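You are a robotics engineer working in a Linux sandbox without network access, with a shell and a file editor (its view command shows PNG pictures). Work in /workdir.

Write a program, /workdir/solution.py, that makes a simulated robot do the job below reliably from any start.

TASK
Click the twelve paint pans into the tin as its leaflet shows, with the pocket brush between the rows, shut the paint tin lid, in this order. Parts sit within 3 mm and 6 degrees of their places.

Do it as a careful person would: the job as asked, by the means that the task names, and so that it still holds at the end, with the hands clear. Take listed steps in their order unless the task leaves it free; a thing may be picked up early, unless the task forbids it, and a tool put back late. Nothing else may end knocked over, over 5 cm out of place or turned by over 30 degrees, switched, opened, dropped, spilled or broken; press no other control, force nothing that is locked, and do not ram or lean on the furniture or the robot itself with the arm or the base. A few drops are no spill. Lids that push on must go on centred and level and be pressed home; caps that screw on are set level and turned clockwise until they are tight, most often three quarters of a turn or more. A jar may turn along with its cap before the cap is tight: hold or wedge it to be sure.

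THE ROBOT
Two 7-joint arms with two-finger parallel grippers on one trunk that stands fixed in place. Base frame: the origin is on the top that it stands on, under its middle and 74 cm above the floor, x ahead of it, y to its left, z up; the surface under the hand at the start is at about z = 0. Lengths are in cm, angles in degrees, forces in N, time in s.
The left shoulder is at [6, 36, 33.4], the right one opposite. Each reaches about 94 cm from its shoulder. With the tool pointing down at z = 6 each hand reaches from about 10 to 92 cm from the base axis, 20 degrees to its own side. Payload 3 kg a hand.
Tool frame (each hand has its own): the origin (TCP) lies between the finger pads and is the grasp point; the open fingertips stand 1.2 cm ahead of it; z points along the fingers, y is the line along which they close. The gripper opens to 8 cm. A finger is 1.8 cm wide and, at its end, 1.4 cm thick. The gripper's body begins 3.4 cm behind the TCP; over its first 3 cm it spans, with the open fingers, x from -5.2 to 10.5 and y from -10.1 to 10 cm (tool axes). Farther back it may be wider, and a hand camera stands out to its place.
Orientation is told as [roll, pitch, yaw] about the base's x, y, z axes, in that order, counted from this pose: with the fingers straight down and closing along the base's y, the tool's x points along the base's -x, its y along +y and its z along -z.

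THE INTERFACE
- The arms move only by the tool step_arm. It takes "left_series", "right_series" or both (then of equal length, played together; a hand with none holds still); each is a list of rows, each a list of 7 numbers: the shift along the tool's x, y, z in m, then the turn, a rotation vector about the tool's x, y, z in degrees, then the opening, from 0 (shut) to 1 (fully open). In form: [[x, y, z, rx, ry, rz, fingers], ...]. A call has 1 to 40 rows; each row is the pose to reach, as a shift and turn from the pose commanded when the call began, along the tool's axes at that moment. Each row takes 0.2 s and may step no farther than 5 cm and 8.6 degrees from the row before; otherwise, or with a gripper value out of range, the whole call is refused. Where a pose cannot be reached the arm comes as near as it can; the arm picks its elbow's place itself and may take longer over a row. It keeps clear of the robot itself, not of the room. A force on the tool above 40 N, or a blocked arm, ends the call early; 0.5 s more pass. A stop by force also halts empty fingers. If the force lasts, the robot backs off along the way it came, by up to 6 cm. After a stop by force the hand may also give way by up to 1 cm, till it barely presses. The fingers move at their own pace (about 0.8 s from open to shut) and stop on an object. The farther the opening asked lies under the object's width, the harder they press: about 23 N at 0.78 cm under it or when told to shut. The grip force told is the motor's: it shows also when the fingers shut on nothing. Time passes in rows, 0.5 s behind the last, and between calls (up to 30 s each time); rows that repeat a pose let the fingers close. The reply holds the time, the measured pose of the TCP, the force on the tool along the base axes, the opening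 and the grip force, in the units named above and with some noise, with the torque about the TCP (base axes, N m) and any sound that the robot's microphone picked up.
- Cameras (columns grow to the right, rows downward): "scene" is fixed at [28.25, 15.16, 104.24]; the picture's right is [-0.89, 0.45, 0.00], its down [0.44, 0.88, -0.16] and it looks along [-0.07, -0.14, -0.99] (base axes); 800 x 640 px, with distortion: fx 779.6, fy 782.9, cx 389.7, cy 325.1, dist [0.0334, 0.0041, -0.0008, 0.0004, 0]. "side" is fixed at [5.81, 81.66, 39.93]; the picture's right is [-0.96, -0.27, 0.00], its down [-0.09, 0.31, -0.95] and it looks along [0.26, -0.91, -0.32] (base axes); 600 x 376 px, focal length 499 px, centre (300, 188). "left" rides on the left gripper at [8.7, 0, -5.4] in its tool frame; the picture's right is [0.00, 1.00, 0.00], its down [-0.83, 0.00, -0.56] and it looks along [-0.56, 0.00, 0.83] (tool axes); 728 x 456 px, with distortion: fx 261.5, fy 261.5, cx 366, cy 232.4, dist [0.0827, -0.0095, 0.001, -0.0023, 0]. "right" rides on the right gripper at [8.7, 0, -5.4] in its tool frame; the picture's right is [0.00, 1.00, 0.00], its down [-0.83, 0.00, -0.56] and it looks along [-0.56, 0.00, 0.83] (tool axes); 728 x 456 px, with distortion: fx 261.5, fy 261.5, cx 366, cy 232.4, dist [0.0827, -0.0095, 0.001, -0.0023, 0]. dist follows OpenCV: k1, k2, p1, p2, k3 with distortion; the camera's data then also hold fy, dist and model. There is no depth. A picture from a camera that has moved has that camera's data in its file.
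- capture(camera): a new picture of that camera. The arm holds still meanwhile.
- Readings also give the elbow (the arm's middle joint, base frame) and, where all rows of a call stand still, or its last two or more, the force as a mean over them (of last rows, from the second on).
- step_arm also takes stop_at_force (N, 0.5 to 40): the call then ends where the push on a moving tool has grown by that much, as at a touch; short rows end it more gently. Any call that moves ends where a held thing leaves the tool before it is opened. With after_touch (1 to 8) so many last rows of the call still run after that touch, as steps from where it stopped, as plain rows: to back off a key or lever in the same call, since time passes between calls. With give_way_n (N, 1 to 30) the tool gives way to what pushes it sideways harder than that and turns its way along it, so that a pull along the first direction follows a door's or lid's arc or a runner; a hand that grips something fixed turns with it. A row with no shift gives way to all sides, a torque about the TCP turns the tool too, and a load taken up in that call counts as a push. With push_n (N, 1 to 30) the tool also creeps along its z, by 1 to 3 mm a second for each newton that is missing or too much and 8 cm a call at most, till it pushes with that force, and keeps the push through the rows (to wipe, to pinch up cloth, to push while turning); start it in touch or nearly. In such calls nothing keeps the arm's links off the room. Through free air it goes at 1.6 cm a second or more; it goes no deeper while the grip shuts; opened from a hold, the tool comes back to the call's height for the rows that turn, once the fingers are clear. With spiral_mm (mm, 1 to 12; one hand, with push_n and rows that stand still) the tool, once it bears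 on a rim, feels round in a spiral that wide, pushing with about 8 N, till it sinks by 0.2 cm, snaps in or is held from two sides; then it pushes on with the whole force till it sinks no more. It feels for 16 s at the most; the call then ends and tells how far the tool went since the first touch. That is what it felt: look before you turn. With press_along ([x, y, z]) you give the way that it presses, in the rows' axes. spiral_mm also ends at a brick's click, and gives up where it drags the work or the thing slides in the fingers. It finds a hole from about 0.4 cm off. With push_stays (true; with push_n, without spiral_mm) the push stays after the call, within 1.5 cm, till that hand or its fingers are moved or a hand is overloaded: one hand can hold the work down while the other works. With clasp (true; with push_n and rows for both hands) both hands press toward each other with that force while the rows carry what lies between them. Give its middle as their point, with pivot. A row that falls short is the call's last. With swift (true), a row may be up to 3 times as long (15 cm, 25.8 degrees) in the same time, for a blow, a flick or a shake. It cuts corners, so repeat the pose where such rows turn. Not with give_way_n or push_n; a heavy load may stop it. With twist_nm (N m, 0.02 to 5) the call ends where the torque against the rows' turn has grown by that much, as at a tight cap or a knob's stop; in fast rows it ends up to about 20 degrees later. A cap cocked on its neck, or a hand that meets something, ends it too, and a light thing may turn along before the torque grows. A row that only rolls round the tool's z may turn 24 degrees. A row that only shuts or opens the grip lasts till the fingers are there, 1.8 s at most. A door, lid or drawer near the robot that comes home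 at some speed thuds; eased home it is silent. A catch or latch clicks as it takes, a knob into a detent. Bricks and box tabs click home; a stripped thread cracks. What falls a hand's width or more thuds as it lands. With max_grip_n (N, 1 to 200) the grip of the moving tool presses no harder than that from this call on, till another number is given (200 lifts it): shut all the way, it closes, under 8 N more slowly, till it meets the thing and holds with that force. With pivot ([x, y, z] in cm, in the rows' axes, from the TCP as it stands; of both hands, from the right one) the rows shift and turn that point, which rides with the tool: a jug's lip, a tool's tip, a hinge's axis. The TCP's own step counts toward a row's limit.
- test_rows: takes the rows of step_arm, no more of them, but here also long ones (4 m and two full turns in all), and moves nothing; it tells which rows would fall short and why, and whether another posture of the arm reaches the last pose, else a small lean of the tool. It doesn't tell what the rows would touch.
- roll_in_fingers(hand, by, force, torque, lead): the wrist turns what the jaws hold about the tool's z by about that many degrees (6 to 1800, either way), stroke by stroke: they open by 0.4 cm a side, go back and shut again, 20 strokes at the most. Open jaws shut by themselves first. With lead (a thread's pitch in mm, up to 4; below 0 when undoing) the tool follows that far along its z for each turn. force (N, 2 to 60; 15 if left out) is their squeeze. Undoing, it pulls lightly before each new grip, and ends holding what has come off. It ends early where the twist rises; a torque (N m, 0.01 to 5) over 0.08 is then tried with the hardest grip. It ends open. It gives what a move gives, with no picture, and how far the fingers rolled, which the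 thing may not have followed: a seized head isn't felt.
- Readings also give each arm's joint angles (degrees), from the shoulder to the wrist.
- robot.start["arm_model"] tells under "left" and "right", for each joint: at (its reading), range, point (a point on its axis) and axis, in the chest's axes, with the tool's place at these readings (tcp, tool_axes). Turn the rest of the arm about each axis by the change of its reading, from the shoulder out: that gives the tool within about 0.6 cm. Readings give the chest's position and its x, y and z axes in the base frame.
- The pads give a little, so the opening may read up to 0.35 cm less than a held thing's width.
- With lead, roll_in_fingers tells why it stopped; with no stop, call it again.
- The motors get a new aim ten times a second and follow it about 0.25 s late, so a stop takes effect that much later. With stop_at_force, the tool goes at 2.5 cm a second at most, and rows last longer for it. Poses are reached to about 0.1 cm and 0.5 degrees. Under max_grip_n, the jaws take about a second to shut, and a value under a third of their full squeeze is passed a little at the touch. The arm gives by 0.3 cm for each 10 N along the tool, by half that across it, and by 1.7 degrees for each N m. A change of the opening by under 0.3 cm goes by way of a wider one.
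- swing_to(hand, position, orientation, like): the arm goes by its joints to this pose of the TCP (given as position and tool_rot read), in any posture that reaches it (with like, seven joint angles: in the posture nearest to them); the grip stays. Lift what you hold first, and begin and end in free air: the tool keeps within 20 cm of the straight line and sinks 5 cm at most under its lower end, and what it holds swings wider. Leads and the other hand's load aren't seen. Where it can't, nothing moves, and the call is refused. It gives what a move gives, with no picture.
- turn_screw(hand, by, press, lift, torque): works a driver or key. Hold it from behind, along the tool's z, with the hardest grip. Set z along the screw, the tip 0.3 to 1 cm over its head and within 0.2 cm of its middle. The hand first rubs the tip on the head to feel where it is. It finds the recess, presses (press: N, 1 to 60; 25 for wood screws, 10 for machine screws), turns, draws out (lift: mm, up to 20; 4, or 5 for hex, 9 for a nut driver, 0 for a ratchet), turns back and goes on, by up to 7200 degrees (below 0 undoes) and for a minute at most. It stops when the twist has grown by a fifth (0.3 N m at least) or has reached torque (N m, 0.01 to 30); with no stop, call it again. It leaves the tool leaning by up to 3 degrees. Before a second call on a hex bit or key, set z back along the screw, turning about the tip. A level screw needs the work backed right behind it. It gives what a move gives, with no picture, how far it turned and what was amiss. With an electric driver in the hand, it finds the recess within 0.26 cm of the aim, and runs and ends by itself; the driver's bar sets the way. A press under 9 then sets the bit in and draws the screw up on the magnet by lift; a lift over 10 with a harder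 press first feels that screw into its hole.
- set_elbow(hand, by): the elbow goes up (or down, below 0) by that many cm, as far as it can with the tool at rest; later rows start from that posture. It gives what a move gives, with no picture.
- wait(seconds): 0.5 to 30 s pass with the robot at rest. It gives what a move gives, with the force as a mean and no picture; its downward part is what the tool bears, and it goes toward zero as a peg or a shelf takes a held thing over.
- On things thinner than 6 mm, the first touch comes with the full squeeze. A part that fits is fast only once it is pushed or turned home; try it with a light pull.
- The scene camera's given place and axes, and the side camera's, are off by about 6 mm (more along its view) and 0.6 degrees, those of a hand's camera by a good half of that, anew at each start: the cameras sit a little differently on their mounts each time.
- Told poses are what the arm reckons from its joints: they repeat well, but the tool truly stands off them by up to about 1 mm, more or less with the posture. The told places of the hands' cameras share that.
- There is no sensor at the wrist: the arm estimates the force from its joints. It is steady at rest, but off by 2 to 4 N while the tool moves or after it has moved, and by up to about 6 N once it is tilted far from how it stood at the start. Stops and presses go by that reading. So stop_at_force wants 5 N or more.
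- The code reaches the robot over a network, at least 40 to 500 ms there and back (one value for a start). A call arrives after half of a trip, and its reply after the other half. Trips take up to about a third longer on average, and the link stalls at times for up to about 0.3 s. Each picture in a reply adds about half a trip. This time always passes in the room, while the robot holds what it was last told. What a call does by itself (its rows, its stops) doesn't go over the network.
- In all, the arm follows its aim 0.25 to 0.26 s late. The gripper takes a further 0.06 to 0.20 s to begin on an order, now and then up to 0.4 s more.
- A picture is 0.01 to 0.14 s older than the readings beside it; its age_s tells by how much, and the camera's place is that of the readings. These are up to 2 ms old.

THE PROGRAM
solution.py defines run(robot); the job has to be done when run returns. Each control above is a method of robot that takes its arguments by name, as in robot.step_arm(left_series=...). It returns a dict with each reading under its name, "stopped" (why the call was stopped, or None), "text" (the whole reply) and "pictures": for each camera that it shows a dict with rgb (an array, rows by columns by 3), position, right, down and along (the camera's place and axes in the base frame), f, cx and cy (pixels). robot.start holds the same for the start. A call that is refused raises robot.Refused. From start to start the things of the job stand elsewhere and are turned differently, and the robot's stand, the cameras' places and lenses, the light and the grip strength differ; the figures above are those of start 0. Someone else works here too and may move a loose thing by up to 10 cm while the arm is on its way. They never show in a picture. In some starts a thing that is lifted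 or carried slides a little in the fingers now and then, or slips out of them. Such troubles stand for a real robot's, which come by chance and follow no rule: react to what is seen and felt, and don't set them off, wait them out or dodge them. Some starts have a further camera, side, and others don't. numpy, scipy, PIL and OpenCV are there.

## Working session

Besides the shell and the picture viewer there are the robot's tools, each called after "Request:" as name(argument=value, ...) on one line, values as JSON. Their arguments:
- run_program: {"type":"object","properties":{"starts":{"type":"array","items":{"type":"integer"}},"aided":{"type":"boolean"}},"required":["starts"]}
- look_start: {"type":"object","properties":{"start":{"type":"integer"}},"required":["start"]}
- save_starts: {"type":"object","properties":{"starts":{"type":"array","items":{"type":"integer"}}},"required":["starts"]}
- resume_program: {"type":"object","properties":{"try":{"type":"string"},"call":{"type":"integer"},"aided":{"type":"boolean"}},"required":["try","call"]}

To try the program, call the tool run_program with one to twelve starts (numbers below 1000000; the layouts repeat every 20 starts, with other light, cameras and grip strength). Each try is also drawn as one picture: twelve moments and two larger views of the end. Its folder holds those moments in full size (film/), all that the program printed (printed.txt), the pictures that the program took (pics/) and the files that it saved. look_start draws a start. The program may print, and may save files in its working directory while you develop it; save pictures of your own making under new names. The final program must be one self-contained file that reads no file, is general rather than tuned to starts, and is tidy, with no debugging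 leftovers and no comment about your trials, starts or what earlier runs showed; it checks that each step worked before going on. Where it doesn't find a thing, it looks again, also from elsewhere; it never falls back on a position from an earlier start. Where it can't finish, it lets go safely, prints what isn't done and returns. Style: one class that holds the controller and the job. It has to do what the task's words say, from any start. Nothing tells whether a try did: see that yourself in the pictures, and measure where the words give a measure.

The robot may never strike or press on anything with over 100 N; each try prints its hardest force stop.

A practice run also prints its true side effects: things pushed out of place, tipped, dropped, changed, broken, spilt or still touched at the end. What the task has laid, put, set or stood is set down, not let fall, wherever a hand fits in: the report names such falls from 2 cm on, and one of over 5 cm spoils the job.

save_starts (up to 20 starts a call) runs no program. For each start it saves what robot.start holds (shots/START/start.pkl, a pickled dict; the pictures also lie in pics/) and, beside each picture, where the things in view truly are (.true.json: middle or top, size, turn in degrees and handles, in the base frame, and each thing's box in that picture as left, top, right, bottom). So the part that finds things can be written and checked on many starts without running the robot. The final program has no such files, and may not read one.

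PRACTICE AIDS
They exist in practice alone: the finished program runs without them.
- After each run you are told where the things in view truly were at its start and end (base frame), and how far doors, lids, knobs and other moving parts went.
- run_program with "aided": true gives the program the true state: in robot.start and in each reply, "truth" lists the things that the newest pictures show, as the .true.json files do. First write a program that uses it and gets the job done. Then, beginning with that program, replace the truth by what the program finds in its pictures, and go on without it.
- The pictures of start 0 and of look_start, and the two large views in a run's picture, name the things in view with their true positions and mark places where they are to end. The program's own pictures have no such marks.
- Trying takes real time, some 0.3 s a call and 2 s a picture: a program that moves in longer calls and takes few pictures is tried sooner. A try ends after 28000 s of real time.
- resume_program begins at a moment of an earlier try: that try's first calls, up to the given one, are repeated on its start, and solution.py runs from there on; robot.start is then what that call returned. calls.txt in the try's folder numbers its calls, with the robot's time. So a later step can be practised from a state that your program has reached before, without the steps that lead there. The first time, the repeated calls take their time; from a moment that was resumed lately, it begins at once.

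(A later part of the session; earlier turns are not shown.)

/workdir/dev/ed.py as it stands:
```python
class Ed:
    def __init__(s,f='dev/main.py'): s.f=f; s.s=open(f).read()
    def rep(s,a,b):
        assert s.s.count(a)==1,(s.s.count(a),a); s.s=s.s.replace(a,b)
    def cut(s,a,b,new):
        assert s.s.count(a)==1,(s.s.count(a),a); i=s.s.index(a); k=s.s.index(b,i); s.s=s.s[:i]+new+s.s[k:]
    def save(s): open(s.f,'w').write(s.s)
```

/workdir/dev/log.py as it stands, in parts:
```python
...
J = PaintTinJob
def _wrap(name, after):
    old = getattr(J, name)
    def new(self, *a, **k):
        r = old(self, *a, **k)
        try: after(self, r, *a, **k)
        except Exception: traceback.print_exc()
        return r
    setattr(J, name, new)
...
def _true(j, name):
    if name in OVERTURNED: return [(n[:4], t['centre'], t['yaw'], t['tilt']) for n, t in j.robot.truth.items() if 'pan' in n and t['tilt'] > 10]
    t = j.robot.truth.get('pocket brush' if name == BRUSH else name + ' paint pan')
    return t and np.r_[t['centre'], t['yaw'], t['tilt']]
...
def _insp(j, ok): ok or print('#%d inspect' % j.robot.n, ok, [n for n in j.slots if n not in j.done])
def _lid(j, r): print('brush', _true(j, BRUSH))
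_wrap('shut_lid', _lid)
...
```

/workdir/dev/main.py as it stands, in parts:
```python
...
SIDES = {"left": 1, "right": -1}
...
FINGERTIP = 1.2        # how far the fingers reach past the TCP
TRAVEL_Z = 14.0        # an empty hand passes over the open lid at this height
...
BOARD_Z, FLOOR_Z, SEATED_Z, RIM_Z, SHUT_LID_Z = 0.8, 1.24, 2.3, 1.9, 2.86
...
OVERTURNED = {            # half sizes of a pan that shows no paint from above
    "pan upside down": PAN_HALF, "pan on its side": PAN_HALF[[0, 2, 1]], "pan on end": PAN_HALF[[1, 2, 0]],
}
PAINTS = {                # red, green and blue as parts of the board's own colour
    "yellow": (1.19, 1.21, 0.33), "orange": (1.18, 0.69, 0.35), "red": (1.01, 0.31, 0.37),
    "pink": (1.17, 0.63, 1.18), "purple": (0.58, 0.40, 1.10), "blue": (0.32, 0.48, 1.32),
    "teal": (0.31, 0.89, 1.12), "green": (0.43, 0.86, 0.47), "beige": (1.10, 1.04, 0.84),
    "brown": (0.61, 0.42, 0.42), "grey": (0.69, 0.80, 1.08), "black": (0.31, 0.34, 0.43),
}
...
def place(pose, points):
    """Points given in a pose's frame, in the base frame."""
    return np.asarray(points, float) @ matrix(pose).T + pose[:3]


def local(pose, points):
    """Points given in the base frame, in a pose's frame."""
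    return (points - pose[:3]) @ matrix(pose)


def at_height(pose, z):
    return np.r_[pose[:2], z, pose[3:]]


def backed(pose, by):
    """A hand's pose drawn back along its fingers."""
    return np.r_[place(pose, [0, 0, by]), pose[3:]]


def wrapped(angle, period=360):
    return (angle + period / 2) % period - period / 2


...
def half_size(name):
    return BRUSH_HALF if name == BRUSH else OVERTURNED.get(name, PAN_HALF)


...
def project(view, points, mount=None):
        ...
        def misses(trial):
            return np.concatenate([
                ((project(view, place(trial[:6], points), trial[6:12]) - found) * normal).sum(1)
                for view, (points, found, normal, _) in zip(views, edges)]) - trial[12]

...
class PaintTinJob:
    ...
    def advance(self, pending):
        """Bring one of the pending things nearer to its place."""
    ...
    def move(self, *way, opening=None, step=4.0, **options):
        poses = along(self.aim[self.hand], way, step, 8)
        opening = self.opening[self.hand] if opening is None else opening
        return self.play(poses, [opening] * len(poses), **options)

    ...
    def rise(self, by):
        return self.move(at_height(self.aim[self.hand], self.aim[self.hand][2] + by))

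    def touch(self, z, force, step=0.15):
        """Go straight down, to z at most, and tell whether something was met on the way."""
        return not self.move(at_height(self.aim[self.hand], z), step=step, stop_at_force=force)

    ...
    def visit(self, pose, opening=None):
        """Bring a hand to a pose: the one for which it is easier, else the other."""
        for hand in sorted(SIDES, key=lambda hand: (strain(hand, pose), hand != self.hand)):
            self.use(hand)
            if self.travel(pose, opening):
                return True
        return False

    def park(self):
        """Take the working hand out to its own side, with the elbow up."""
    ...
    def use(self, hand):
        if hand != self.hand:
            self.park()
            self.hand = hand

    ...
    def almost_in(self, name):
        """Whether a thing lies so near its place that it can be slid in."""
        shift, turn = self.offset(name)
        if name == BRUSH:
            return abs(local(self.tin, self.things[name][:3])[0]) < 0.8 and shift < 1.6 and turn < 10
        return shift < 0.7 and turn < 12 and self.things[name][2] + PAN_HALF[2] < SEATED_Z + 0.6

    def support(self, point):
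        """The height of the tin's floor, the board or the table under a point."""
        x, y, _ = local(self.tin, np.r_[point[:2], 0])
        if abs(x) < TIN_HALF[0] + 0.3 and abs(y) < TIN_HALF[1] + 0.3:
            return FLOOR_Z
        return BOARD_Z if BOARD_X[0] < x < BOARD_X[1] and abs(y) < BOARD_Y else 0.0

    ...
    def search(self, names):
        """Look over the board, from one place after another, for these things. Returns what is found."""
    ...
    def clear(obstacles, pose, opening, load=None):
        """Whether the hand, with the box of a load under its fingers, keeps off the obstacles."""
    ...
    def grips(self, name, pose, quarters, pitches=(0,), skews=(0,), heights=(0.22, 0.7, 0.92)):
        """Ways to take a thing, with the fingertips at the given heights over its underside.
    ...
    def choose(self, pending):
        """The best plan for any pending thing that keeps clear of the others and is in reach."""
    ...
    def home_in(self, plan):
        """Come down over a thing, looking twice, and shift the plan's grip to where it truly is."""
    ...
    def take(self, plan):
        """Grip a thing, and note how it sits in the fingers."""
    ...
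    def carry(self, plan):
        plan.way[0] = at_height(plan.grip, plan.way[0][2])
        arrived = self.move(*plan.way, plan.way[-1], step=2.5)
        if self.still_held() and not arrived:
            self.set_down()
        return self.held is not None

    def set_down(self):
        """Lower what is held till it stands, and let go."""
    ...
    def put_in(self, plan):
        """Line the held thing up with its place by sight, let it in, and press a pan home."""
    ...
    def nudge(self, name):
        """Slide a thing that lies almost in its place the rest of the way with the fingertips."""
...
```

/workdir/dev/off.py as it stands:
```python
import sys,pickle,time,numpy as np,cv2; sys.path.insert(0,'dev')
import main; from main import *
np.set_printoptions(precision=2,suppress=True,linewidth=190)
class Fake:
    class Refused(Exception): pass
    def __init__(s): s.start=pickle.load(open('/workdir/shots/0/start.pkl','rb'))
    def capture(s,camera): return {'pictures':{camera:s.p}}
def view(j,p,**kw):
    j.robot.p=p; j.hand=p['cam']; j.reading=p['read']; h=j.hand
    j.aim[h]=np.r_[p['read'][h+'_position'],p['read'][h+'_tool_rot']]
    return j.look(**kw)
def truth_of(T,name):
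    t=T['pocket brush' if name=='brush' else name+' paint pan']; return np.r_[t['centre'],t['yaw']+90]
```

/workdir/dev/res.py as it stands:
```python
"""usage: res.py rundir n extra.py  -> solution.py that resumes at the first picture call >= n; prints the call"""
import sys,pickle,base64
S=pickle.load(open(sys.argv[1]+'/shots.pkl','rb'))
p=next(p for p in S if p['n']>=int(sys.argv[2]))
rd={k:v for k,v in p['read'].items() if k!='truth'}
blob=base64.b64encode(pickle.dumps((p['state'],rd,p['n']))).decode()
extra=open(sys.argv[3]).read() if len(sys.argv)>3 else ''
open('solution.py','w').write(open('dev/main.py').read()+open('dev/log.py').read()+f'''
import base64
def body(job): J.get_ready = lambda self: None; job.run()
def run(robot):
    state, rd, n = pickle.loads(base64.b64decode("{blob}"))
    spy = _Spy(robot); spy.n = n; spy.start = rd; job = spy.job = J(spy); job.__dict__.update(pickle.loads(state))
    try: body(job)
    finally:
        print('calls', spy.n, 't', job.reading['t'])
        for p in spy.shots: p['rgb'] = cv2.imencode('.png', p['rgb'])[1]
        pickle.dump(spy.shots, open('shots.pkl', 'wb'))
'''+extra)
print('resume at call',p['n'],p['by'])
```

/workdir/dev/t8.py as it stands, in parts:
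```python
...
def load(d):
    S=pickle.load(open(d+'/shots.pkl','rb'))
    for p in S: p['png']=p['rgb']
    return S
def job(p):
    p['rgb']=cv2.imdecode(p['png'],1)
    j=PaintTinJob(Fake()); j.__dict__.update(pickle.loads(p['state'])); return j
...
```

Request:
run_program(starts=[40,41,46,51], aided=false)

```text
start 40: the program ran to its end; ended at 600 s after 439 calls; force stops 0; side effects: none; picture: runs/029_start40/film.png
truly, at the start (base frame, cm): pocket brush middle [35.5, -18.5, 1.3], turned -90.0 degrees; yellow paint pan middle [28.0, -12.0, 1.4], turned -94.0 degrees; orange paint pan middle [18.9, 19.7, 1.4], turned 148.0 degrees; red paint pan middle [20.6, -25.4, 1.4], turned 36.0 degrees; pink paint pan middle [30.0, 26.3, 1.4], turned -38.0 degrees; purple paint pan middle [20.2, 13.1, 1.4], turned -98.0 degrees; blue paint pan middle [28.0, -18.0, 1.4], turned -88.0 degrees; teal paint pan middle [28.0, 21.0, 1.4], turned -89.0 degrees; green paint pan middle [20.0, -12.0, 1.4], turned -97.0 degrees; beige paint pan middle [28.0, 15.0, 1.4], turned -95.0 degrees; brown paint pan middle [28.0, -24.0, 1.4], turned -82.0 degrees; grey paint pan middle [20.0, -16.4, 1.4], turned 169.0 degrees; black paint pan middle [20.0, 27.0, 1.4], turned -86.0 degrees; paint tin lid middle [35.3, 1.5, 6.3], turned to 125.0 degrees (shut 0.0, open 125.0); paint tin leaflet middle [56.7, 0.1, 13.3], turned -91.0 degrees
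truly, at the end (base frame, cm): pocket brush middle [25.6, 1.5, 1.7], turned -90.0 degrees; yellow paint pan middle [28.4, 7.1, 1.8], turned 90.0 degrees; orange paint pan middle [28.4, 4.8, 1.8], turned 90.0 degrees; red paint pan middle [28.4, 2.6, 1.8], turned 90.0 degrees; pink paint pan middle [28.4, 0.4, 1.8], turned -90.0 degrees; purple paint pan middle [28.4, -1.8, 1.8], turned -90.0 degrees; blue paint pan middle [28.4, -4.0, 1.8], turned -90.0 degrees; teal paint pan middle [22.8, 7.1, 1.8], turned -90.0 degrees; green paint pan middle [22.8, 4.8, 1.8], turned -90.0 degrees; beige paint pan middle [22.8, 2.6, 1.8], turned -90.0 degrees; brown paint pan middle [22.8, 0.4, 1.8], turned -90.0 degrees; grey paint pan middle [22.8, -1.8, 1.8], turned -90.0 degrees; black paint pan middle [22.8, -4.0, 1.8], turned -90.0 degrees; paint tin lid middle [25.5, 1.5, 2.6], turned to -0.0 degrees (shut 0.0, open 125.0)
truly, parts that move: paint tin lid turns from 0 (shut) to 125 (open) degrees: 125 at the start, -0 to 125 on the way, -0 at the end
The tin is filled and shut.

start 41: the program ran to its end; ended at 488 s after 356 calls; force stops 0; side effects: none; picture: runs/029_start41/film.png
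truly, at the start (base frame, cm): pocket brush middle [40.5, -23.5, 1.3], turned -90.0 degrees; yellow paint pan middle [33.0, -17.0, 1.4], turned -94.0 degrees; orange paint pan middle [25.0, 16.0, 1.4], turned -92.0 degrees; red paint pan middle [23.1, -27.2, 1.4], turned -167.0 degrees; pink paint pan middle [32.0, 20.7, 1.4], turned 94.0 degrees; purple paint pan middle [25.0, 10.0, 1.4], turned -98.0 degrees; blue paint pan middle [33.0, -23.0, 1.4], turned -88.0 degrees; teal paint pan middle [33.0, 16.0, 1.4], turned -89.0 degrees; green paint pan middle [25.0, -17.0, 1.4], turned -97.0 degrees; beige paint pan middle [33.0, 10.0, 1.4], turned -95.0 degrees; brown paint pan middle [33.0, -29.0, 1.4], turned -82.0 degrees; grey paint pan middle [25.0, -23.0, 1.4], turned -91.0 degrees; black paint pan middle [25.0, 22.0, 1.4], turned -86.0 degrees; paint tin lid middle [40.3, -3.5, 6.3], turned to 125.0 degrees (shut 0.0, open 125.0); paint tin leaflet middle [63.3, 2.2, 13.3], turned -90.0 degrees; paint tin drawing board middle [35.0, -3.5, 0.7], turned -90.0 degrees
truly, at the end (base frame, cm): pocket brush middle [30.5, -3.6, 1.7], turned -90.0 degrees; yellow paint pan middle [33.4, 2.1, 1.8], turned 90.0 degrees; orange paint pan middle [33.4, -0.2, 1.8], turned -90.0 degrees; red paint pan middle [33.4, -2.4, 1.8], turned -92.0 degrees; pink paint pan middle [33.4, -4.6, 1.8], turned 89.0 degrees; purple paint pan middle [33.4, -6.8, 1.8], turned -90.0 degrees; blue paint pan middle [33.4, -9.0, 1.8], turned -90.0 degrees; teal paint pan middle [27.8, 2.1, 1.8], turned -90.0 degrees; green paint pan middle [27.8, -0.2, 1.8], turned -89.0 degrees; beige paint pan middle [27.8, -2.4, 1.8], turned -90.0 degrees; brown paint pan middle [27.8, -4.6, 1.8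], turned -90.0 degrees; grey paint pan middle [27.8, -6.8, 1.8], turned 90.0 degrees; black paint pan middle [27.8, -9.0, 1.8], turned -90.0 degrees; paint tin lid middle [30.5, -3.5, 2.6], turned to -0.0 degrees (shut 0.0, open 125.0)
truly, parts that move: paint tin lid turns from 0 (shut) to 125 (open) degrees: 125 at the start, -0 to 125 on the way, -0 at the end
The tin is filled and shut.

start 46: the program ran to its end; ended at 569 s after 330 calls; force stops 0; side effects: none; picture: runs/029_start46/film.png
truly, at the start (base frame, cm): pocket brush middle [40.5, -18.5, 1.3], turned -90.0 degrees; yellow paint pan middle [33.0, -12.0, 1.4], turned -94.0 degrees; orange paint pan middle [25.7, 19.4, 1.4], turned 150.0 degrees; red paint pan middle [25.5, -25.6, 1.4], turned -99.0 degrees; pink paint pan middle [33.0, 27.0, 1.4], turned -83.0 degrees; purple paint pan middle [25.0, 15.0, 1.4], turned -98.0 degrees; blue paint pan middle [33.0, -18.0, 1.4], turned -88.0 degrees; teal paint pan middle [33.0, 21.0, 1.4], turned -89.0 degrees; green paint pan middle [25.3, -10.6, 1.4], turned 1.0 degrees; beige paint pan middle [33.0, 15.0, 1.4], turned -95.0 degrees; brown paint pan middle [34.4, -25.2, 1.4], turned 18.0 degrees; grey paint pan middle [25.0, -18.0, 1.4], turned -91.0 degrees; black paint pan middle [25.0, 27.0, 1.4], turned -86.0 degrees; paint tin lid middle [40.3, 1.5, 6.3], turned to 125.0 degrees (shut 0.0, open 125.0); paint tin leaflet middle [63.0, 5.7, 13.3], turned -90.0 degrees; paint tin drawing board middle [35.0, 1.5, 0.7], turned -90.0 degrees
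truly, at the end (base frame, cm): pocket brush middle [30.6, 1.4, 1.7], turned -90.0 degrees; yellow paint pan middle [33.4, 7.0, 1.8], turned 91.0 degrees; orange paint pan middle [33.4, 4.8, 1.8], turned 90.0 degrees; red paint pan middle [33.4, 2.6, 1.8], turned -90.0 degrees; pink paint pan middle [33.4, 0.4, 1.8], turned -90.0 degrees; purple paint pan middle [33.4, -1.8, 1.8], turned -90.0 degrees; blue paint pan middle [33.4, -4.1, 1.8], turned -90.0 degrees; teal paint pan middle [27.8, 7.0, 1.8], turned -90.0 degrees; green paint pan middle [27.8, 4.8, 1.8], turned 90.0 degrees; beige paint pan middle [27.8, 2.6, 1.8], turned -90.0 degrees; brown paint pan middle [27.8, 0.4, 1.8], turned 89.0 degrees; grey paint pan middle [27.8, -1.8, 1.8], turned -90.0 degrees; black paint pan middle [27.8, -4.1, 1.8], turned -90.0 degrees; paint tin lid middle [30.5, 1.5, 2.6], turned to -0.0 degrees (shut 0.0, open 125.0); door lever middle [77.2, 76.1, 28.1], turned to -0.0 degrees (shut 0.0, open 40.0)
truly, parts that move: paint tin lid turns from 0 (shut) to 125 (open) degrees: 125 at the start, -0 to 125 on the way, -0 at the end; door lever turns from 0 (shut) to 40 (open) degrees: -0 at the start, -0 to -0 on the way, -0 at the end
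The tin is filled and shut.

start 51: the program ran to its end; ended at 533 s after 400 calls; force stops 0; side effects: none; picture: runs/029_start51/film.png
truly, at the start (base frame, cm): pocket brush middle [40.5, -23.5, 1.3], turned -90.0 degrees; yellow paint pan middle [33.0, -17.0, 1.4], turned -94.0 degrees; orange paint pan middle [25.0, 16.0, 1.4], turned -92.0 degrees; red paint pan middle [25.0, -29.0, 1.4], turned -85.0 degrees; pink paint pan middle [33.0, 22.0, 1.4], turned -83.0 degrees; purple paint pan middle [25.0, 10.0, 1.4], turned -98.0 degrees; blue paint pan middle [33.0, -23.0, 1.4], turned -88.0 degrees; teal paint pan middle [33.0, 16.0, 1.4], turned -89.0 degrees; green paint pan middle [25.4, -15.8, 1.4], turned -17.0 degrees; beige paint pan middle [31.5, 8.6, 1.4], turned -39.0 degrees; brown paint pan middle [32.8, -27.1, 1.4], turned 47.0 degrees; grey paint pan middle [25.0, -23.0, 1.4], turned -91.0 degrees; black paint pan middle [25.0, 22.0, 1.4], turned -86.0 degrees; paint tin lid middle [40.3, -3.5, 6.3], turned to 125.0 degrees (shut 0.0, open 125.0); paint tin leaflet middle [63.0, -10.8, 13.3], turned -90.0 degrees; paint tin drawing board middle [35.0, -3.5, 0.7], turned -90.0 degrees
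truly, at the end (base frame, cm): pocket brush middle [30.6, -3.5, 1.7], turned -90.0 degrees; yellow paint pan middle [33.4, 2.1, 1.8], turned 90.0 degrees; orange paint pan middle [33.4, -0.2, 1.8], turned -91.0 degrees; red paint pan middle [33.4, -2.4, 1.8], turned -90.0 degrees; pink paint pan middle [33.4, -4.6, 1.8], turned -90.0 degrees; purple paint pan middle [33.4, -6.8, 1.8], turned -90.0 degrees; blue paint pan middle [33.4, -9.0, 1.8], turned -90.0 degrees; teal paint pan middle [27.8, 2.1, 1.8], turned -90.0 degrees; green paint pan middle [27.8, -0.2, 1.8], turned 90.0 degrees; beige paint pan middle [27.8, -2.4, 1.8], turned 90.0 degrees; brown paint pan middle [27.8, -4.6, 1.8], turned 90.0 degrees; grey paint pan middle [27.8, -6.8, 1.8], turned 90.0 degrees; black paint pan middle [27.8, -9.0, 1.8], turned -90.0 degrees; paint tin lid middle [30.5, -3.5, 2.6], turned to -0.0 degrees (shut 0.0, open 125.0); door lever middle [77.2, 71.2, 28.1], turned to -0.0 degrees (shut 0.0, open 40.0)
truly, parts that move: paint tin lid turns from 0 (shut) to 125 (open) degrees: 125 at the start, -0 to 125 on the way, -0 at the end; door lever turns from 0 (shut) to 40 (open) degrees: -0 at the start, -0 to -0 on the way, -0 at the end
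The tin is filled and shut.
```

```bash
cd /workdir; cmp solution.py dev/main.py && cp dev/main.py dev/main_v3.py; ls runs/029_start40; cat runs/029_start40/printed.txt
```

```text
calls.txt
film
film.png
pics
printed.txt
solution.py
The tin is filled and shut.
```

View /workdir/runs/029_start40/film.png

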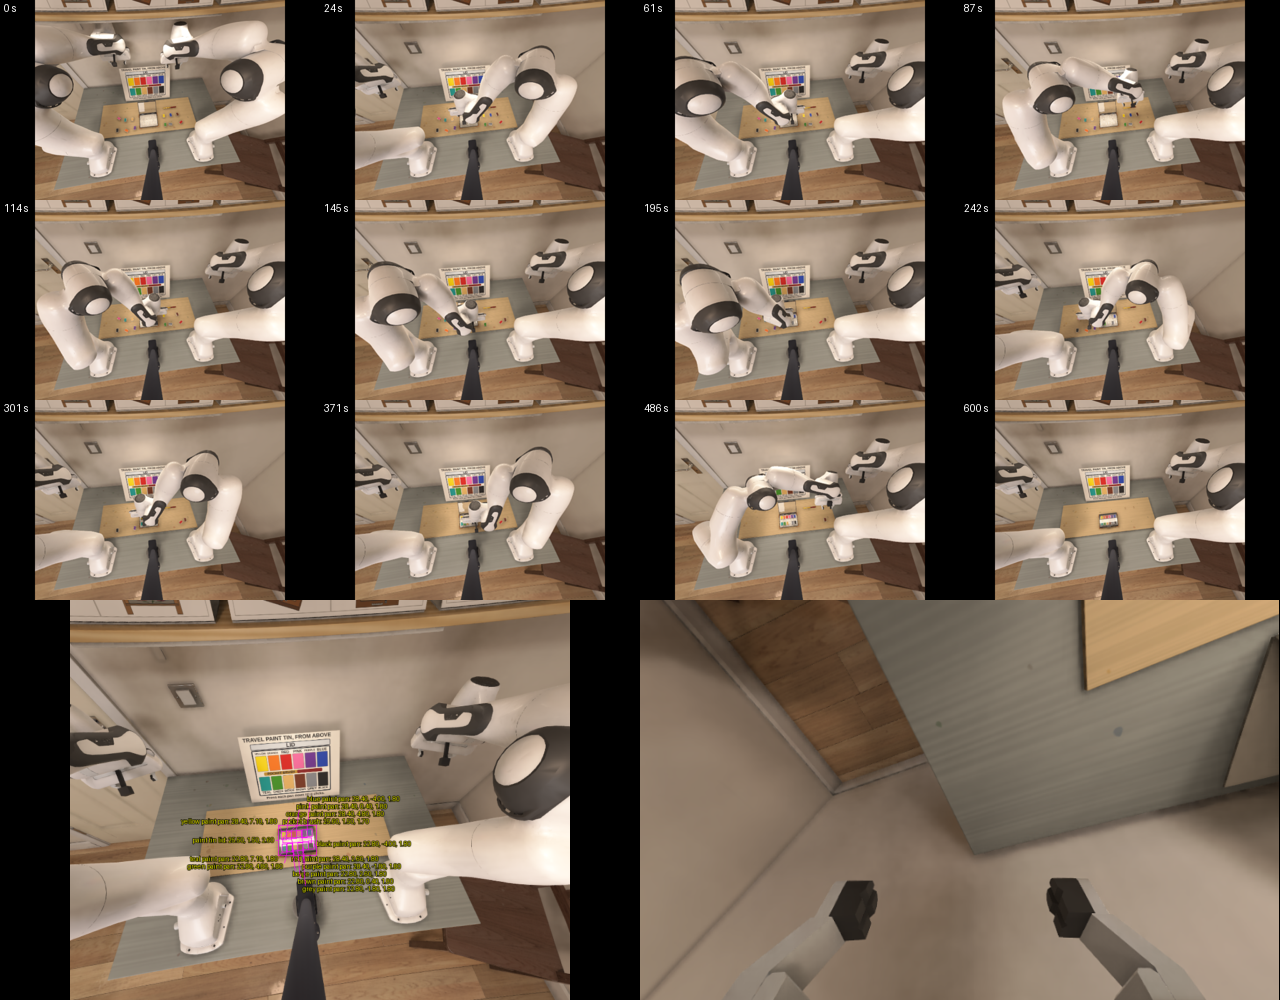

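```bash
cd /workdir; for s in 23 26 28 30; do echo == $s; tail -n 22 runs/028_start$s/printed.txt | cut -c1-230; done
```

```text
== 23
#490 no plan ['orange', 'teal']
#495 plan pan on its side left shift cost 0.0 [  30.  -25.    2.    0.    0. -180.] -> [  28.  -21.    2.    0.    0. -180.] ways 2 z 4.5
  #507-511 search yellow true [  3.1 -18.    1.8  -1.   90. ] seen False ('on its side', 3.1, -18.0, 1.8)
#511 no plan ['orange', 'teal']
#516 plan pan on its side left shift cost 0.0 [  29.  -21.    2.    0.    0. -181.] -> [  28.  -21.    2.    0.    0. -210.] ways 2 z 4.5
  #528-532 search yellow true [  3.1 -18.1   1.8 -31.   90. ] seen False ('on its side', 3.1, -18.1, 1.8)
#532 no plan ['orange', 'teal']
#533 plan pan on its side left shift cost 0.0 [ 29. -22.   3.   0. -28. -30.] -> [ 22. -21.   3.   0.  48. -30.] ways 2 z 4.8
#537 home_in failed pan on its side [ 28.42 -21.46   1.83  -1.28   1.52  55.9 ] [ 28.42 -21.46   1.83  -1.28   1.52  55.9 ] [('yell', [28.6, -21.5, 1.8], -31.0, 90)]
#537 no plan ['orange', 'teal']
#538 plan pan on its side left shift cost 0.0 [  28.  -21.    2.    0.    0. -214.] -> [  28.  -25.    2.    0.    0. -210.] ways 2 z 4.5
  #550-554 search yellow true [  3.1 -22.1   1.8 -31.   90. ] seen False ('on its side', 3.1, -22.1, 1.8)
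#554 no plan ['orange', 'teal']
#559 plan pan on its side left shift cost 2.5 [ 29. -26.   3.   0. -28. -31.] -> [ 31. -25.   3.   0.  48.  -0.] ways 2 z 4.8
  #570-573 search yellow true [  5.3 -21.9   1.4   3.    0. ] seen [  5.4 -22.    1.4   0.    0.  -86.6]
#591 put yellow l OK seen-exp [ 0.15  0.05 -0.26] ag 0.89 ('true-exp', array([0.05, 0.06, 0.1 ]), 'yaw 0 tilt 0')
#591 no plan ['orange', 'teal']
#591 no plan ['orange', 'teal']
Stopped: no way to take: orange, teal
Not in place: orange, teal, brush
The lid is not shut.
calls 594 t 844.8
== 26
#213 no plan ['green']
#224 DROP orange [1.84 5.13 6.03]
  #225-228 search orange true [ -0.8  10.3   1.4 116.    0. ] seen [-0.7 10.2  1.3  0.   0.  26.4]
#228 no plan ['green']
#245 no plan ['green']
#264 no plan ['green']
#265 plan teal right shift cost 14.6 [ 34.  12.   3.   0.  35. 136.] -> [ 34.  19.   3.   0.  35. 150.] ways 2 z 5.3
#277 no plan ['green']
#294 no plan ['green']
#305 take failed orange [29.75 13.97  5.8   0.1  34.9  91.9 ] 4.68
  #305-308 search orange true [ -0.7  10.3   1.4 116.    0. ] seen [-0.7 10.3  1.3  0.   0.  26.3]
#308 no plan ['green']
#321 no plan ['green']
#332 DROP orange [2.78 3.33 6.01]
  #333-336 search orange true [  1.2   8.2   2.2 146.   33. ] seen [  1.2   8.7   1.1 -20.8  21.9  44.7]
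#336 no plan ['green']
#336 no plan ['orange', 'green', 'brown']
#336 no plan ['orange', 'green', 'brown']
Stopped: no way to take: orange, green, brown
Not in place: orange, green, brown, brush
The lid is not shut.
calls 339 t 445.1
== 28
#680 home_in failed brush [ 28.57 -12.95   2.8    0.     0.    89.77] [ 28.58 -14.39   2.8    0.     0.    90.12] [ 28.6 -13.    2.8 -90.  150. ]
#683 home_in failed brush [ 28.58 -14.39   2.8    0.     0.    90.12] [ 28.54 -12.92   2.8    0.     0.    90.  ] [ 28.6 -13.    2.8 -90.  150. ]
#690 home_in failed brush [ 28.54 -12.92   2.8    0.     0.    90.  ] None [ 28.6 -13.    2.8 -90.  150. ]
  #690-693 search brush true [ -1.9  -4.6   2.8 -90.  150. ] seen [-1.9 -5.4  2.8  0.   0.  90.1]
#704 DROP brush [-0.98 -0.07  6.13]
  #705-708 search brush true [ -1.8  -4.4   2.8 -90.  150. ] seen [-1.8 -4.2  2.8  0.   0.  90. ]
#711 home_in failed brush [ 28.67 -12.66   2.8    0.     0.    90.  ] None [ 28.7 -12.8   2.8 -90.  150. ]
  #711-714 search brush true [ -1.8  -4.4   2.8 -90.  150. ] seen [-1.8 -4.2  2.8  0.   0.  89.9]
#719 home_in failed brush [ 28.7  -12.64   2.8    0.     0.    89.85] None [ 28.7 -12.8   2.8 -90.  150. ]
  #719-722 search brush true [ -1.8  -4.4   2.8 -90.  150. ] seen [-1.8 -5.1  2.8  0.   0.  89.8]
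#725 home_in failed brush [ 28.71 -13.55   2.8    0.     0.    89.78] None [ 28.7 -12.8   2.8 -90.  150. ]
  #725-728 search brush true [ -1.8  -4.4   2.8 -90.  150. ] seen [-1.7 -4.2  2.8  0.   0.  89.4]
#731 home_in failed brush [ 28.74 -12.64   2.8    0.     0.    89.42] None [ 28.7 -12.8   2.8 -90.  150. ]
  #731-734 search brush true [ -1.8  -4.4   2.8 -90.  150. ] seen [-1.8 -4.2  2.8  0.   0.  89.7]
#739 home_in failed brush [ 28.71 -12.62   2.8    0.     0.    89.74] None [ 28.7 -12.8   2.8 -90.  150. ]
  #739-742 search brush true [ -1.8  -4.4   2.8 -90.  150. ] seen [-1.8 -5.1  2.8  0.   0.  89.8]
  #763-772 search brush true [ -0.1   0.1   1.7 -90.  149. ] seen [-0.1  0.   1.7  0.   0.  90.5]
#776 nudge brush 1 OK [ 30.4  -8.4   1.7 -90.  150. ]
 #785 l [28.13, -8.5, 4.6] heard: click
brush [ 30.5  -8.4   1.7 -90.  150. ]
The tin is filled and shut.
calls 794 t 1072.1
== 30
 #302 l [25.09, -28.99, 5.89] left hand out of reach, approached as far as the arm can: row 2 (row 2: the arm would meet the robot's body; short by 0.5 cm and 0.0 degrees)
#303 take failed red [ 25.15 -28.99   9.72   0.1    0.1  -84.8 ] 4.2
 #305 l [25.12, -28.99, 9.83] left hand out of reach, approached as far as the arm can: row 1 (row 1: the arm would meet the other arm; short by 1.9 cm and 0.0 degrees)
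  #303-323 search red true [ -5.4 -25.6   1.4 -85.    0. ] seen [ -5.4 -25.5   1.3   0.    0.    4.5] ('upside down', -1.1, -10.5, 1.3)
  #303-323 search brown true [ -1.2 -10.6   1.4 -91.  180. ] seen False ('upside down', -1.1, -10.5, 1.3)
#363 plan pan upside down left shift cost 1.3 [ 29. -14.   2.   0.  20. -91.] -> [ 28. -22.   2.   0.  20. -90.] ways 2 z 4.8
  #374-377 search brown true [ -3.  -17.8   1.4 -90.  180. ] seen False ('upside down', -3.1, -17.9, 1.2)
#378 plan pan upside down left shift cost 0.0 [  27.  -21.    2.    0.    0. -180.] -> [  28.  -26.    2.    0.    0. -180.] ways 2 z 4.5
  #390-394 search brown true [ -3.  -22.    1.4 -90.  180. ] seen False ('upside down', -3.0, -22.1, 1.3)
#397 plan pan upside down left shift cost 0.0 [ 28. -26.   2.   0. -28. -90.] -> [  28.  -26.    3.    0.   48. -210.] ways 2 z 4.8
 #413 l [25.72, -24.05, 14.47] left hand out of reach, approached as far as the arm can: row 2 (row 2: the arm would meet the other arm; short by 0.4 cm and 4.0 degrees)
 #415 l [25.74, -24.05, 14.5] left hand out of reach, approached as far as the arm can: row 1 (row 1: the arm would meet the other arm; short by 0.7 cm and 7.0 degrees)
 #417 l [25.74, -24.05, 14.5] left hand out of reach, approached as far as the arm can: row 1 (row 1: the arm would meet the other arm; short by 0.7 cm and 7.0 degrees)
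  #410-418 search brown true [ -2.3 -22.4   1.8 -29.   90. ] seen False
Stopped: the left arm does not get out of the way
 #420 l [25.74, -24.05, 14.5] left hand out of reach, approached as far as the arm can: row 1 (row 1: the arm would meet the other arm; short by 0.7 cm and 7.0 degrees)
 #422 l [25.74, -24.05, 14.5] left hand out of reach, approached as far as the arm can: row 1 (row 1: the arm would meet the other arm; short by 0.7 cm and 7.0 degrees)
 #424 l [25.74, -24.05, 14.5] left hand out of reach, approached as far as the arm can: row 1 (row 1: the arm would meet the other arm; short by 0.7 cm and 7.0 degrees)
The hand could not be parked: the left arm does not get out of the way
Not in place: brown, brush
The lid is not shut.
calls 425 t 539.0
```

```bash
cd /workdir/dev; cat > t21.py <<'E'
from t8 import *
from PIL import Image
ims=[]
for d in sys.argv[1:]:
    S=load('../runs/'+d); T={}
    for p in S:
        for t in p['truth'] or []: T[t['name']]=t
    j=job(S[-1]); print(d,'done',j.done,'tin',j.tin)
    for n in PAINTS:
        if n not in j.done:
            t=T[n+' paint pan']; q=j.things.get(n)
            print(' ',n,'true',local(j.tin,np.array(t['centre'])),t['yaw']+90,t['tilt'],'seen',None if q is None else np.r_[local(j.tin,q[:3]),q[3:]])
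    for p in S[::-1]:
        j=job(p); v=view(j,p); c=project(v,j.tin[None,:3]+[0,0,1.5])[0]
        if 150<c[0]<578 and 90<c[1]<330 and v.position[2]<22 and p['by']!=['put_in']:
            im=np.pad(p['rgb'],((200,200),(200,200),(0,0))); x,y=c.astype(int)+200
            ims.append(cv2.resize(im[y-130:y+130,x-200:x+200],None,fx=2,fy=2,interpolation=cv2.INTER_CUBIC)); print(p['n']); break
Image.fromarray(np.hstack(ims)).save('/tmp/a.png')
E
python t21.py 028_start23 028_start26
```

```text
028_start23 done {'green', 'grey', 'purple', 'blue', 'black', 'red', 'beige', 'pink', 'brown'} tin [25.49 -3.44  0.    0.    0.   -0.01]
  yellow true [3.01 5.64 3.8 ] 180.0 0 seen None
  orange true [-0.69  9.84  2.5 ] -1.0 0 seen [-0.54 10.59  1.35  0.    0.   -0.69]
  teal true [-1.19 10.04  1.4 ] 0.0 0 seen [-1.25 10.04  1.35  0.    0.   -0.55]
541
028_start26 done {'purple', 'grey', 'red', 'blue', 'black', 'yellow', 'pink', 'teal', 'beige'} tin [30.51  1.5   0.    0.    0.    0.01]
  orange true [1.19 8.2  2.2 ] 236.0 33 seen None
  green true [-2.81 -0.99  1.8 ] 180.0 0 seen [-2.75 -1.06  1.66  0.63  0.1  -0.05]
  brown true [-0.71 -8.59  1.4 ] 183.0 0 seen [-0.7  -8.6   1.35  0.    0.    2.33]
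336
```

View /tmp/a.png

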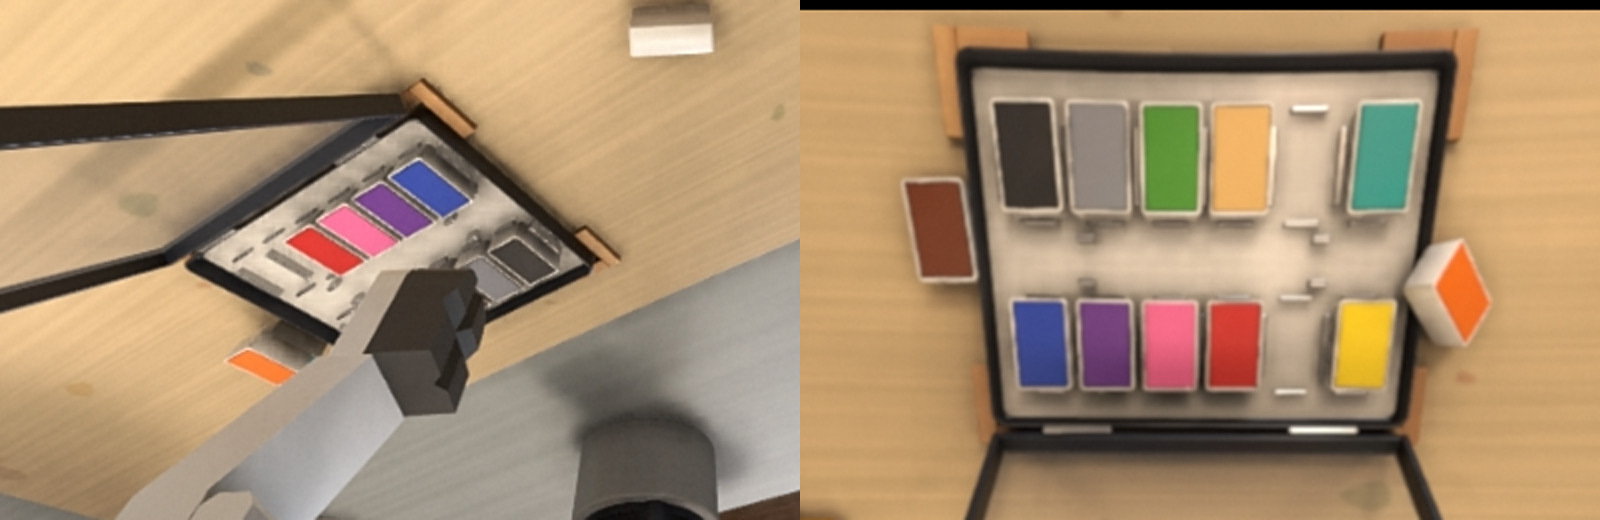

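```bash
cd /workdir/dev; cat > t22.py <<'E'
from t8 import *
import glob
for d in sorted(glob.glob('../runs/01[5-7]*')+glob.glob('../runs/022*')):
    try: S=load(d)
    except Exception: continue
    T={}; out=[]
    for p in S:
        st=pickle.loads(p['state'])
        for t in p['truth'] or []:
            n=t['name']
            if 'pan' not in n and 'brush' not in n: continue
            c=np.array(t['centre'])
            if n in T and T[n][0][2]<1.5 and c[2]<1.5 and np.linalg.norm(c-T[n][0])>0.8:
                tin=st.get('tin'); 
                out.append((p['n'],n[:6],(T[n][0]-tin[:3])[:2].round(1).tolist(),(c-tin[:3])[:2].round(1).tolist(),round(np.linalg.norm(c-T[n][0]),1),round(wrapped(t['yaw']-T[n][1]))))
            T[n]=(c,t['yaw'])
    print(d[8:],out)
E
python t22.py
```

```text
015_start1 [(291, 'red pa', [-7.4, -23.6], [-2.6, -22.0], np.float64(5.1), -13)]
016_start11 [(282, 'beige ', [1.0, 12.1], [-2.9, 14.0], np.float64(4.3), 9)]
016_start13 [(260, 'yellow', [3.0, -14.3], [0.1, -17.9], np.float64(4.6), -10), (291, 'red pa', [-5.4, -25.4], [-3.0, -21.9], np.float64(4.2), -5)]
016_start16 [(255, 'brown ', [2.4, -25.5], [0.1, -22.0], np.float64(4.2), -8), (290, 'grey p', [-5.6, -19.5], [-3.1, -17.9], np.float64(3.0), -29), (348, 'red pa', [-3.9, -26.4], [2.9, -22.1], np.float64(8.0), 3)]
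016_start2 [(286, 'yellow', [4.3, -13.3], [3.1, -14.0], np.float64(1.4), -31)]
017_start19 [(287, 'yellow', [4.2, -14.3], [3.0, -18.0], np.float64(3.9), 5)]
017_start22 [(278, 'yellow', [4.3, -13.2], [3.1, -13.9], np.float64(1.4), -31), (381, 'pocket', [11.5, -21.6], [2.9, -22.0], np.float64(8.6), -9)]
017_start23 [(262, 'black ', [-7.1, 27.1], [-3.2, 26.0], np.float64(4.1), 13), (309, 'red pa', [-6.1, -24.5], [-2.9, -21.9], np.float64(4.1), -9)]
017_start24 [(207, 'purple', [-5.5, 13.3], [-2.4, 10.8], np.float64(4.0), -22)]
017_start25 [(251, 'black ', [-6.4, 26.0], [-3.0, 26.0], np.float64(3.4), -15), (310, 'red pa', [-5.6, -25.5], [-3.2, -22.0], np.float64(4.2), -5), (310, 'grey p', [-7.4, -21.0], [-7.1, -26.9], np.float64(5.9), -4)]
017_start26 [(286, 'yellow', [2.5, -13.5], [3.0, -17.9], np.float64(4.4), 4)]
022_start22 []
022_start24 [(277, 'blue p', [2.5, -19.5], [-0.1, -22.2], np.float64(3.7), -3), (320, 'red pa', [-5.5, -25.6], [-3.1, -21.9], np.float64(4.4), -5), (352, 'yellow', [2.3, -15.5], [0.0, -18.2], np.float64(3.5), -3)]
022_start25 [(247, 'black ', [-6.4, 26.0], [-2.9, 26.1], np.float64(3.5), -16), (282, 'red pa', [-5.5, -25.5], [-3.1, -22.0], np.float64(4.2), -5), (322, 'grey p', [-7.3, -21.0], [-3.0, -22.1], np.float64(4.4), 12), (334, 'grey p', [-3.0, -22.1], [-2.9, -18.1], np.float64(4.0), 0)]
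022_start27 [(65, 'teal p', [2.4, 19.4], [6.6, 23.0], np.float64(5.5), 2), (328, 'red pa', [-5.5, -25.5], [2.9, -25.9], np.float64(8.4), -5)]
022_start28 [(289, 'red pa', [-5.5, -25.5], [-3.0, -21.9], np.float64(4.4), 55)]
022_start29 [(101, 'brown ', [2.5, -25.4], [-1.5, -29.6], np.float64(5.8), -12), (260, 'red pa', [-5.5, -25.4], [-2.9, -21.9], np.float64(4.4), -5), (295, 'orange', [-7.5, 21.2], [-0.0, 22.0], np.float64(7.5), 15), (327, 'black ', [-5.5, 25.5], [-2.9, 22.0], np.float64(4.4), -4)]
022_start30 [(299, 'red pa', [-5.5, -25.6], [-3.1, -21.9], np.float64(4.4), -5)]
022_start32 [(296, 'red pa', [-5.5, -25.5], [-3.1, -22.1], np.float64(4.2), -5)]
```

```bash
cd /workdir; python - <<'E'
import sys; sys.path.insert(0,'dev')
from ed import Ed
e=Ed()
# wrong side
e.rep('''    past_trunk = (pose[:3] + 9 * up) @ [-1.15, -side, 0]
    excess = (23.3 - stretch, stretch - 68, past_trunk, (twist - 190) / 10, (-95 - twist) / 10)
    return sum(max(0.0, amount) for amount in excess)
''','''    past_trunk = (pose[:3] + 9 * up) @ [-1.15, -side, 0]
    by_other_arm = (-side * pose[1] - 0.5 * pose[0] - 2) / 3
    excess = (23.3 - stretch, stretch - 68, past_trunk, by_other_arm, (twist - 190) / 10, (-95 - twist) / 10)
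    return sum(max(0.0, amount) for amount in excess)
''')
e.cut('''    def park(self):''','''    def use(self, hand):''','''    def park(self):
        """Take the working hand forward and then out to its own side, with the elbow up."""
        side, here = SIDES[self.hand], self.aim[self.hand]
        self.move(at_height(here, np.clip(here[2], TRAVEL_Z, 28)))
        aside = np.array([44, 54 * side, 26, 0, 0, 20.0 * side])
        for yaw in (0, here[5], 0):
            arrived = self.move(np.array([44, self.aim[self.hand][1], 26, 0, 0, yaw]), aside, opening=8)
            self.reading = self.robot.set_elbow(hand=self.hand, by=20)
            self.aim[self.hand] = self.pose()
            if arrived:
                return
        raise RuntimeError(f"the {self.hand} arm does not get out of the way")

''')
e.cut('''    def advance(self, pending):''','''    # ----------------------------------------------------------------------- the controller''','''    def advance(self, pending):
        """Bring one of the pending things nearer to its place."""
        found = self.search(pending)
        upright = [name for name in found if name not in OVERTURNED]
        for name in upright:
            if self.almost_in(name) and self.nudges[name] < 3:
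                return self.nudge(name)
        # What lies astray in the tin comes first. An overturned pan waits for room on the board.
        astray = [name for name in found if self.support(self.things[name]) == FLOOR_Z]
        for names in (astray, upright, found):
            plan = self.choose([name for name in names if self.misses[name] < 3])
            if plan is not None:
                return self.fetch(plan)
            stuck = [name for name in names if self.drags[name] < 4]
            if stuck:
                return self.drag(min(stuck, key=lambda name: self.drags[name] - self.things[name][2]))
        raise RuntimeError("no way to take: " + ", ".join(found))

    def fetch(self, plan):
        """Carry out a plan, or count it as failed so that another one is preferred."""
        self.nudges[plan.name] = 0
        if not (self.home_in(plan) and self.take(plan) and self.carry(plan)):
            self.failures[plan.kind] += 1
            self.misses[plan.name] += 1
            return
        self.misses[plan.name] = 0
        if plan.final:
            self.put_in(plan)
        else:
            self.set_down()

''')
e.rep('''        self.failures = Counter()          # by kind of grip
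''','''        self.misses = Counter()            # by thing, since it was last carried or dragged
        self.drags = Counter()             # by thing
        self.failures = Counter()          # by kind of grip
''')
e.rep('''        return self.grips(name, self.things[name], quarters, pitches, skews, (0.22, 0.7))
''','''        return self.grips(name, self.things[name], quarters, pitches, skews)
''')
e.rep('''    def shut_lid(self):''','''    def drag(self, name):
        """Slide a thing that cannot be gripped toward more room, with the fingertips on its top."""
        self.drags[name] += 1
        self.misses[name] = 0
        obstacles, pose = self.obstacles(but=name), self.things.pop(name)
        top = np.r_[pose[:2], pose[2] + half_size(name)[2] + FINGERTIP]
        in_the_way = (obstacles - pose[:3])[obstacles[:, 2] > pose[2] - 0.4, :2]
        shift = max((place(np.r_[0, 0, 0, 0, 0, yaw], [3, 0, 0]) for yaw in range(0, 360, 30)), key=lambda shift: sum(
            np.linalg.norm(in_the_way - part * shift[:2], axis=1).min() for part in (0.3, 0.6, 1)))
        self.last_at = pose[:3]
        for pitch, yaw in product((0, -15, 20), (0, 90, -90)):
            start = np.r_[top + 0.15 * shift + [0, 0, 1.6], 0, pitch, yaw]
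            if all(self.clear(obstacles, start + [*move, 0, 0, 0], 0) for move in ([0, 0, -0.8], shift - [0, 0, 0.8])) \\
                    and self.visit(start, opening=0):
                if self.touch(top[2] - 0.6, 5):
                    start = at_height(start, self.pose()[2] - 0.15)
                    self.move(start, start + [*shift, 0, 0, 0], step=0.3, stop_at_force=18)
                self.rise(3)
                return

    def shut_lid(self):''')
e.save()
E
sed -n '/def grips/,/def direct_plans/p' dev/main.py | head -40; cat dev/t9.py
```

```text
    def grips(self, name, pose, quarters, pitches=(0,), skews=(0,), heights=(0.22, 0.7, 0.92)):
        """Ways to take a thing, with the fingertips at the given heights over its underside.

        The hand is turned against the thing by quarter turns and by a skew, which the closing
        fingers take out.
        """
        half = half_size(name)
        shifts, heights = ((0, 1.6, -1.6), (0.3,)) if name == BRUSH else ((0,), heights)
        for hand, quarter, pitch, skew, shift, height in product(
                SIDES, quarters, pitches, skews, shifts, heights):
            tilt, slant = np.radians(np.abs([pitch, skew]))
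            z = height - half[2] + FINGERTIP * np.cos(tilt) + 0.9 * np.sin(tilt)
            heading = np.r_[pose[:3], 0, 0, pose[5]]
            grip = np.r_[place(heading, [shift, 0, z]), 0, pitch, pose[5] + 90 * quarter + skew]
            hard = max(strain(hand, grip), strain(hand, backed(grip, STANDOFF)))
            if hard > 6:
                continue
            span, length = 2 * half[1 - quarter % 2], 2 * half[quarter % 2]
            kind = name, hand, round(grip[5] / 20) % 18, pitch, shift
            cost = (3 * hard + 14 * (height - heights[0]) + abs(pitch) / 15 + abs(skew) / 10 + abs(shift)
                    + 2 * (hand != self.hand) + 2.5 * self.failures[kind])
            for room, extra in ((2.0, 0), (1.2, 1)) if name in OVERTURNED else ((1.2, 0), (0.6, 3)):
                yield SimpleNamespace(
                    name=name, hand=hand, kind=kind, thing=pose, grip=grip.copy(), turn=-90 * quarter,
                    span=span, opening=span * np.cos(slant) + length * np.sin(slant) + room,
                    drop=None, roll=0, final=False, cost=cost + extra)

    def direct_plans(self, name, pose):
from t8 import *
# usage: run out scale n1 n2 ... (pictures at or after these call numbers); optional crop around a thing
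d=sys.argv[1]; S=load(d); name=sys.argv[2]; ims=[]
for n in map(int,sys.argv[3:]):
    p=next(p for p in S if p['n']>=n); j=job(p); v=view(j,p); t=tr(p,name)
    print(p['n'],p['by'],j.pose(),t and (t['centre'],t['yaw'],t['tilt']))
    im=p['rgb'][...,::-1]
    if t:
        c=project(v,np.array(t['centre'],float)); r=int(np.clip(1500/np.linalg.norm(v.position-t['centre']),40,130))
        im=cv2.resize(cv2.getRectSubPix(np.ascontiguousarray(im),(2*r,2*r),tuple(map(float,c))),(400,400),interpolation=cv2.INTER_CUBIC)
    else: im=cv2.resize(im,(400,400))
    ims.append(im)
cv2.imwrite('/tmp/a.png',np.hstack(ims))
```

```bash
cd /workdir; python - <<'E'
import sys; sys.path.insert(0,'dev')
from ed import Ed
e=Ed()
e.cut('''    def drag(self, name):''','''    def shut_lid(self):''','''    def drag(self, name):
        """Slide a thing that cannot be gripped toward more room, with the fingertips on its top."""
        self.drags[name] += 1
        self.misses[name] = 0
        obstacles, middle = self.obstacles(but=name), self.things.pop(name)[:3]
        self.last_at = middle
        beside = (obstacles - middle)[obstacles[:, 2] > middle[2] - 0.4]

        def room(shift):
            return sum(np.linalg.norm((beside - part * shift)[:, :2], axis=1).min() for part in (0.3, 0.6, 1))

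        shift = max((np.array([3 * np.cos(a), 3 * np.sin(a), 0]) for a in np.arange(12) * np.pi / 6), key=room)
        top = middle + 0.15 * shift + [0, 0, half_size(name)[2] + FINGERTIP]
        for pitch, yaw in product((0, -15, 20), (0, 90, -90)):
            start, end = np.r_[top, 0, pitch, yaw], np.r_[top + shift, 0, pitch, yaw]
            if all(self.clear(obstacles, backed(pose, 0.8), 0) for pose in (start, end)) \\
                    and self.visit(at_height(start, top[2] + 1.6), opening=0):
                if self.touch(top[2] - 0.6, 5):
                    z = self.pose()[2] - 0.15
                    self.move(at_height(start, z), at_height(end, z), step=0.3, stop_at_force=18)
                self.rise(3)
                return

''')
e.save()
e=Ed('dev/log.py')
e.rep('''def _lid(j, r)''','''def _drag(j, r, name): print('#%d drag' % j.robot.n, name, j.last_at, j.pose())
_wrap('drag', _drag)
def _lid(j, r)''')
e.save()
E
cat > dev/srch.py <<'E'
_search0 = J.search
def _srch(self, names):
    missing = [n for n in names if n not in self.things]; n0 = self.robot.n
    try: return _search0(self, names)
    finally:
        if 0 < len(missing) < 3 and self.robot.n > n0:
            for n in missing:
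                t = _true(self, n); p = self.things.get(n)
                print('  #%d-%d search' % (n0, self.robot.n), n, 'true', t is not None and np.r_[local(self.tin, t[:3]), t[3:]].round(1), 'seen', p is not None and np.r_[local(self.tin, p[:3]), p[3:]].round(1), *[(o[4:], *local(self.tin, self.things[o][:3]).round(1).tolist()) for o in OVERTURNED if o in self.things])
J.search = _srch
E
python dev/res.py runs/028_start26 336 dev/srch.py
```

```text
resume at call 336 ['search']
```

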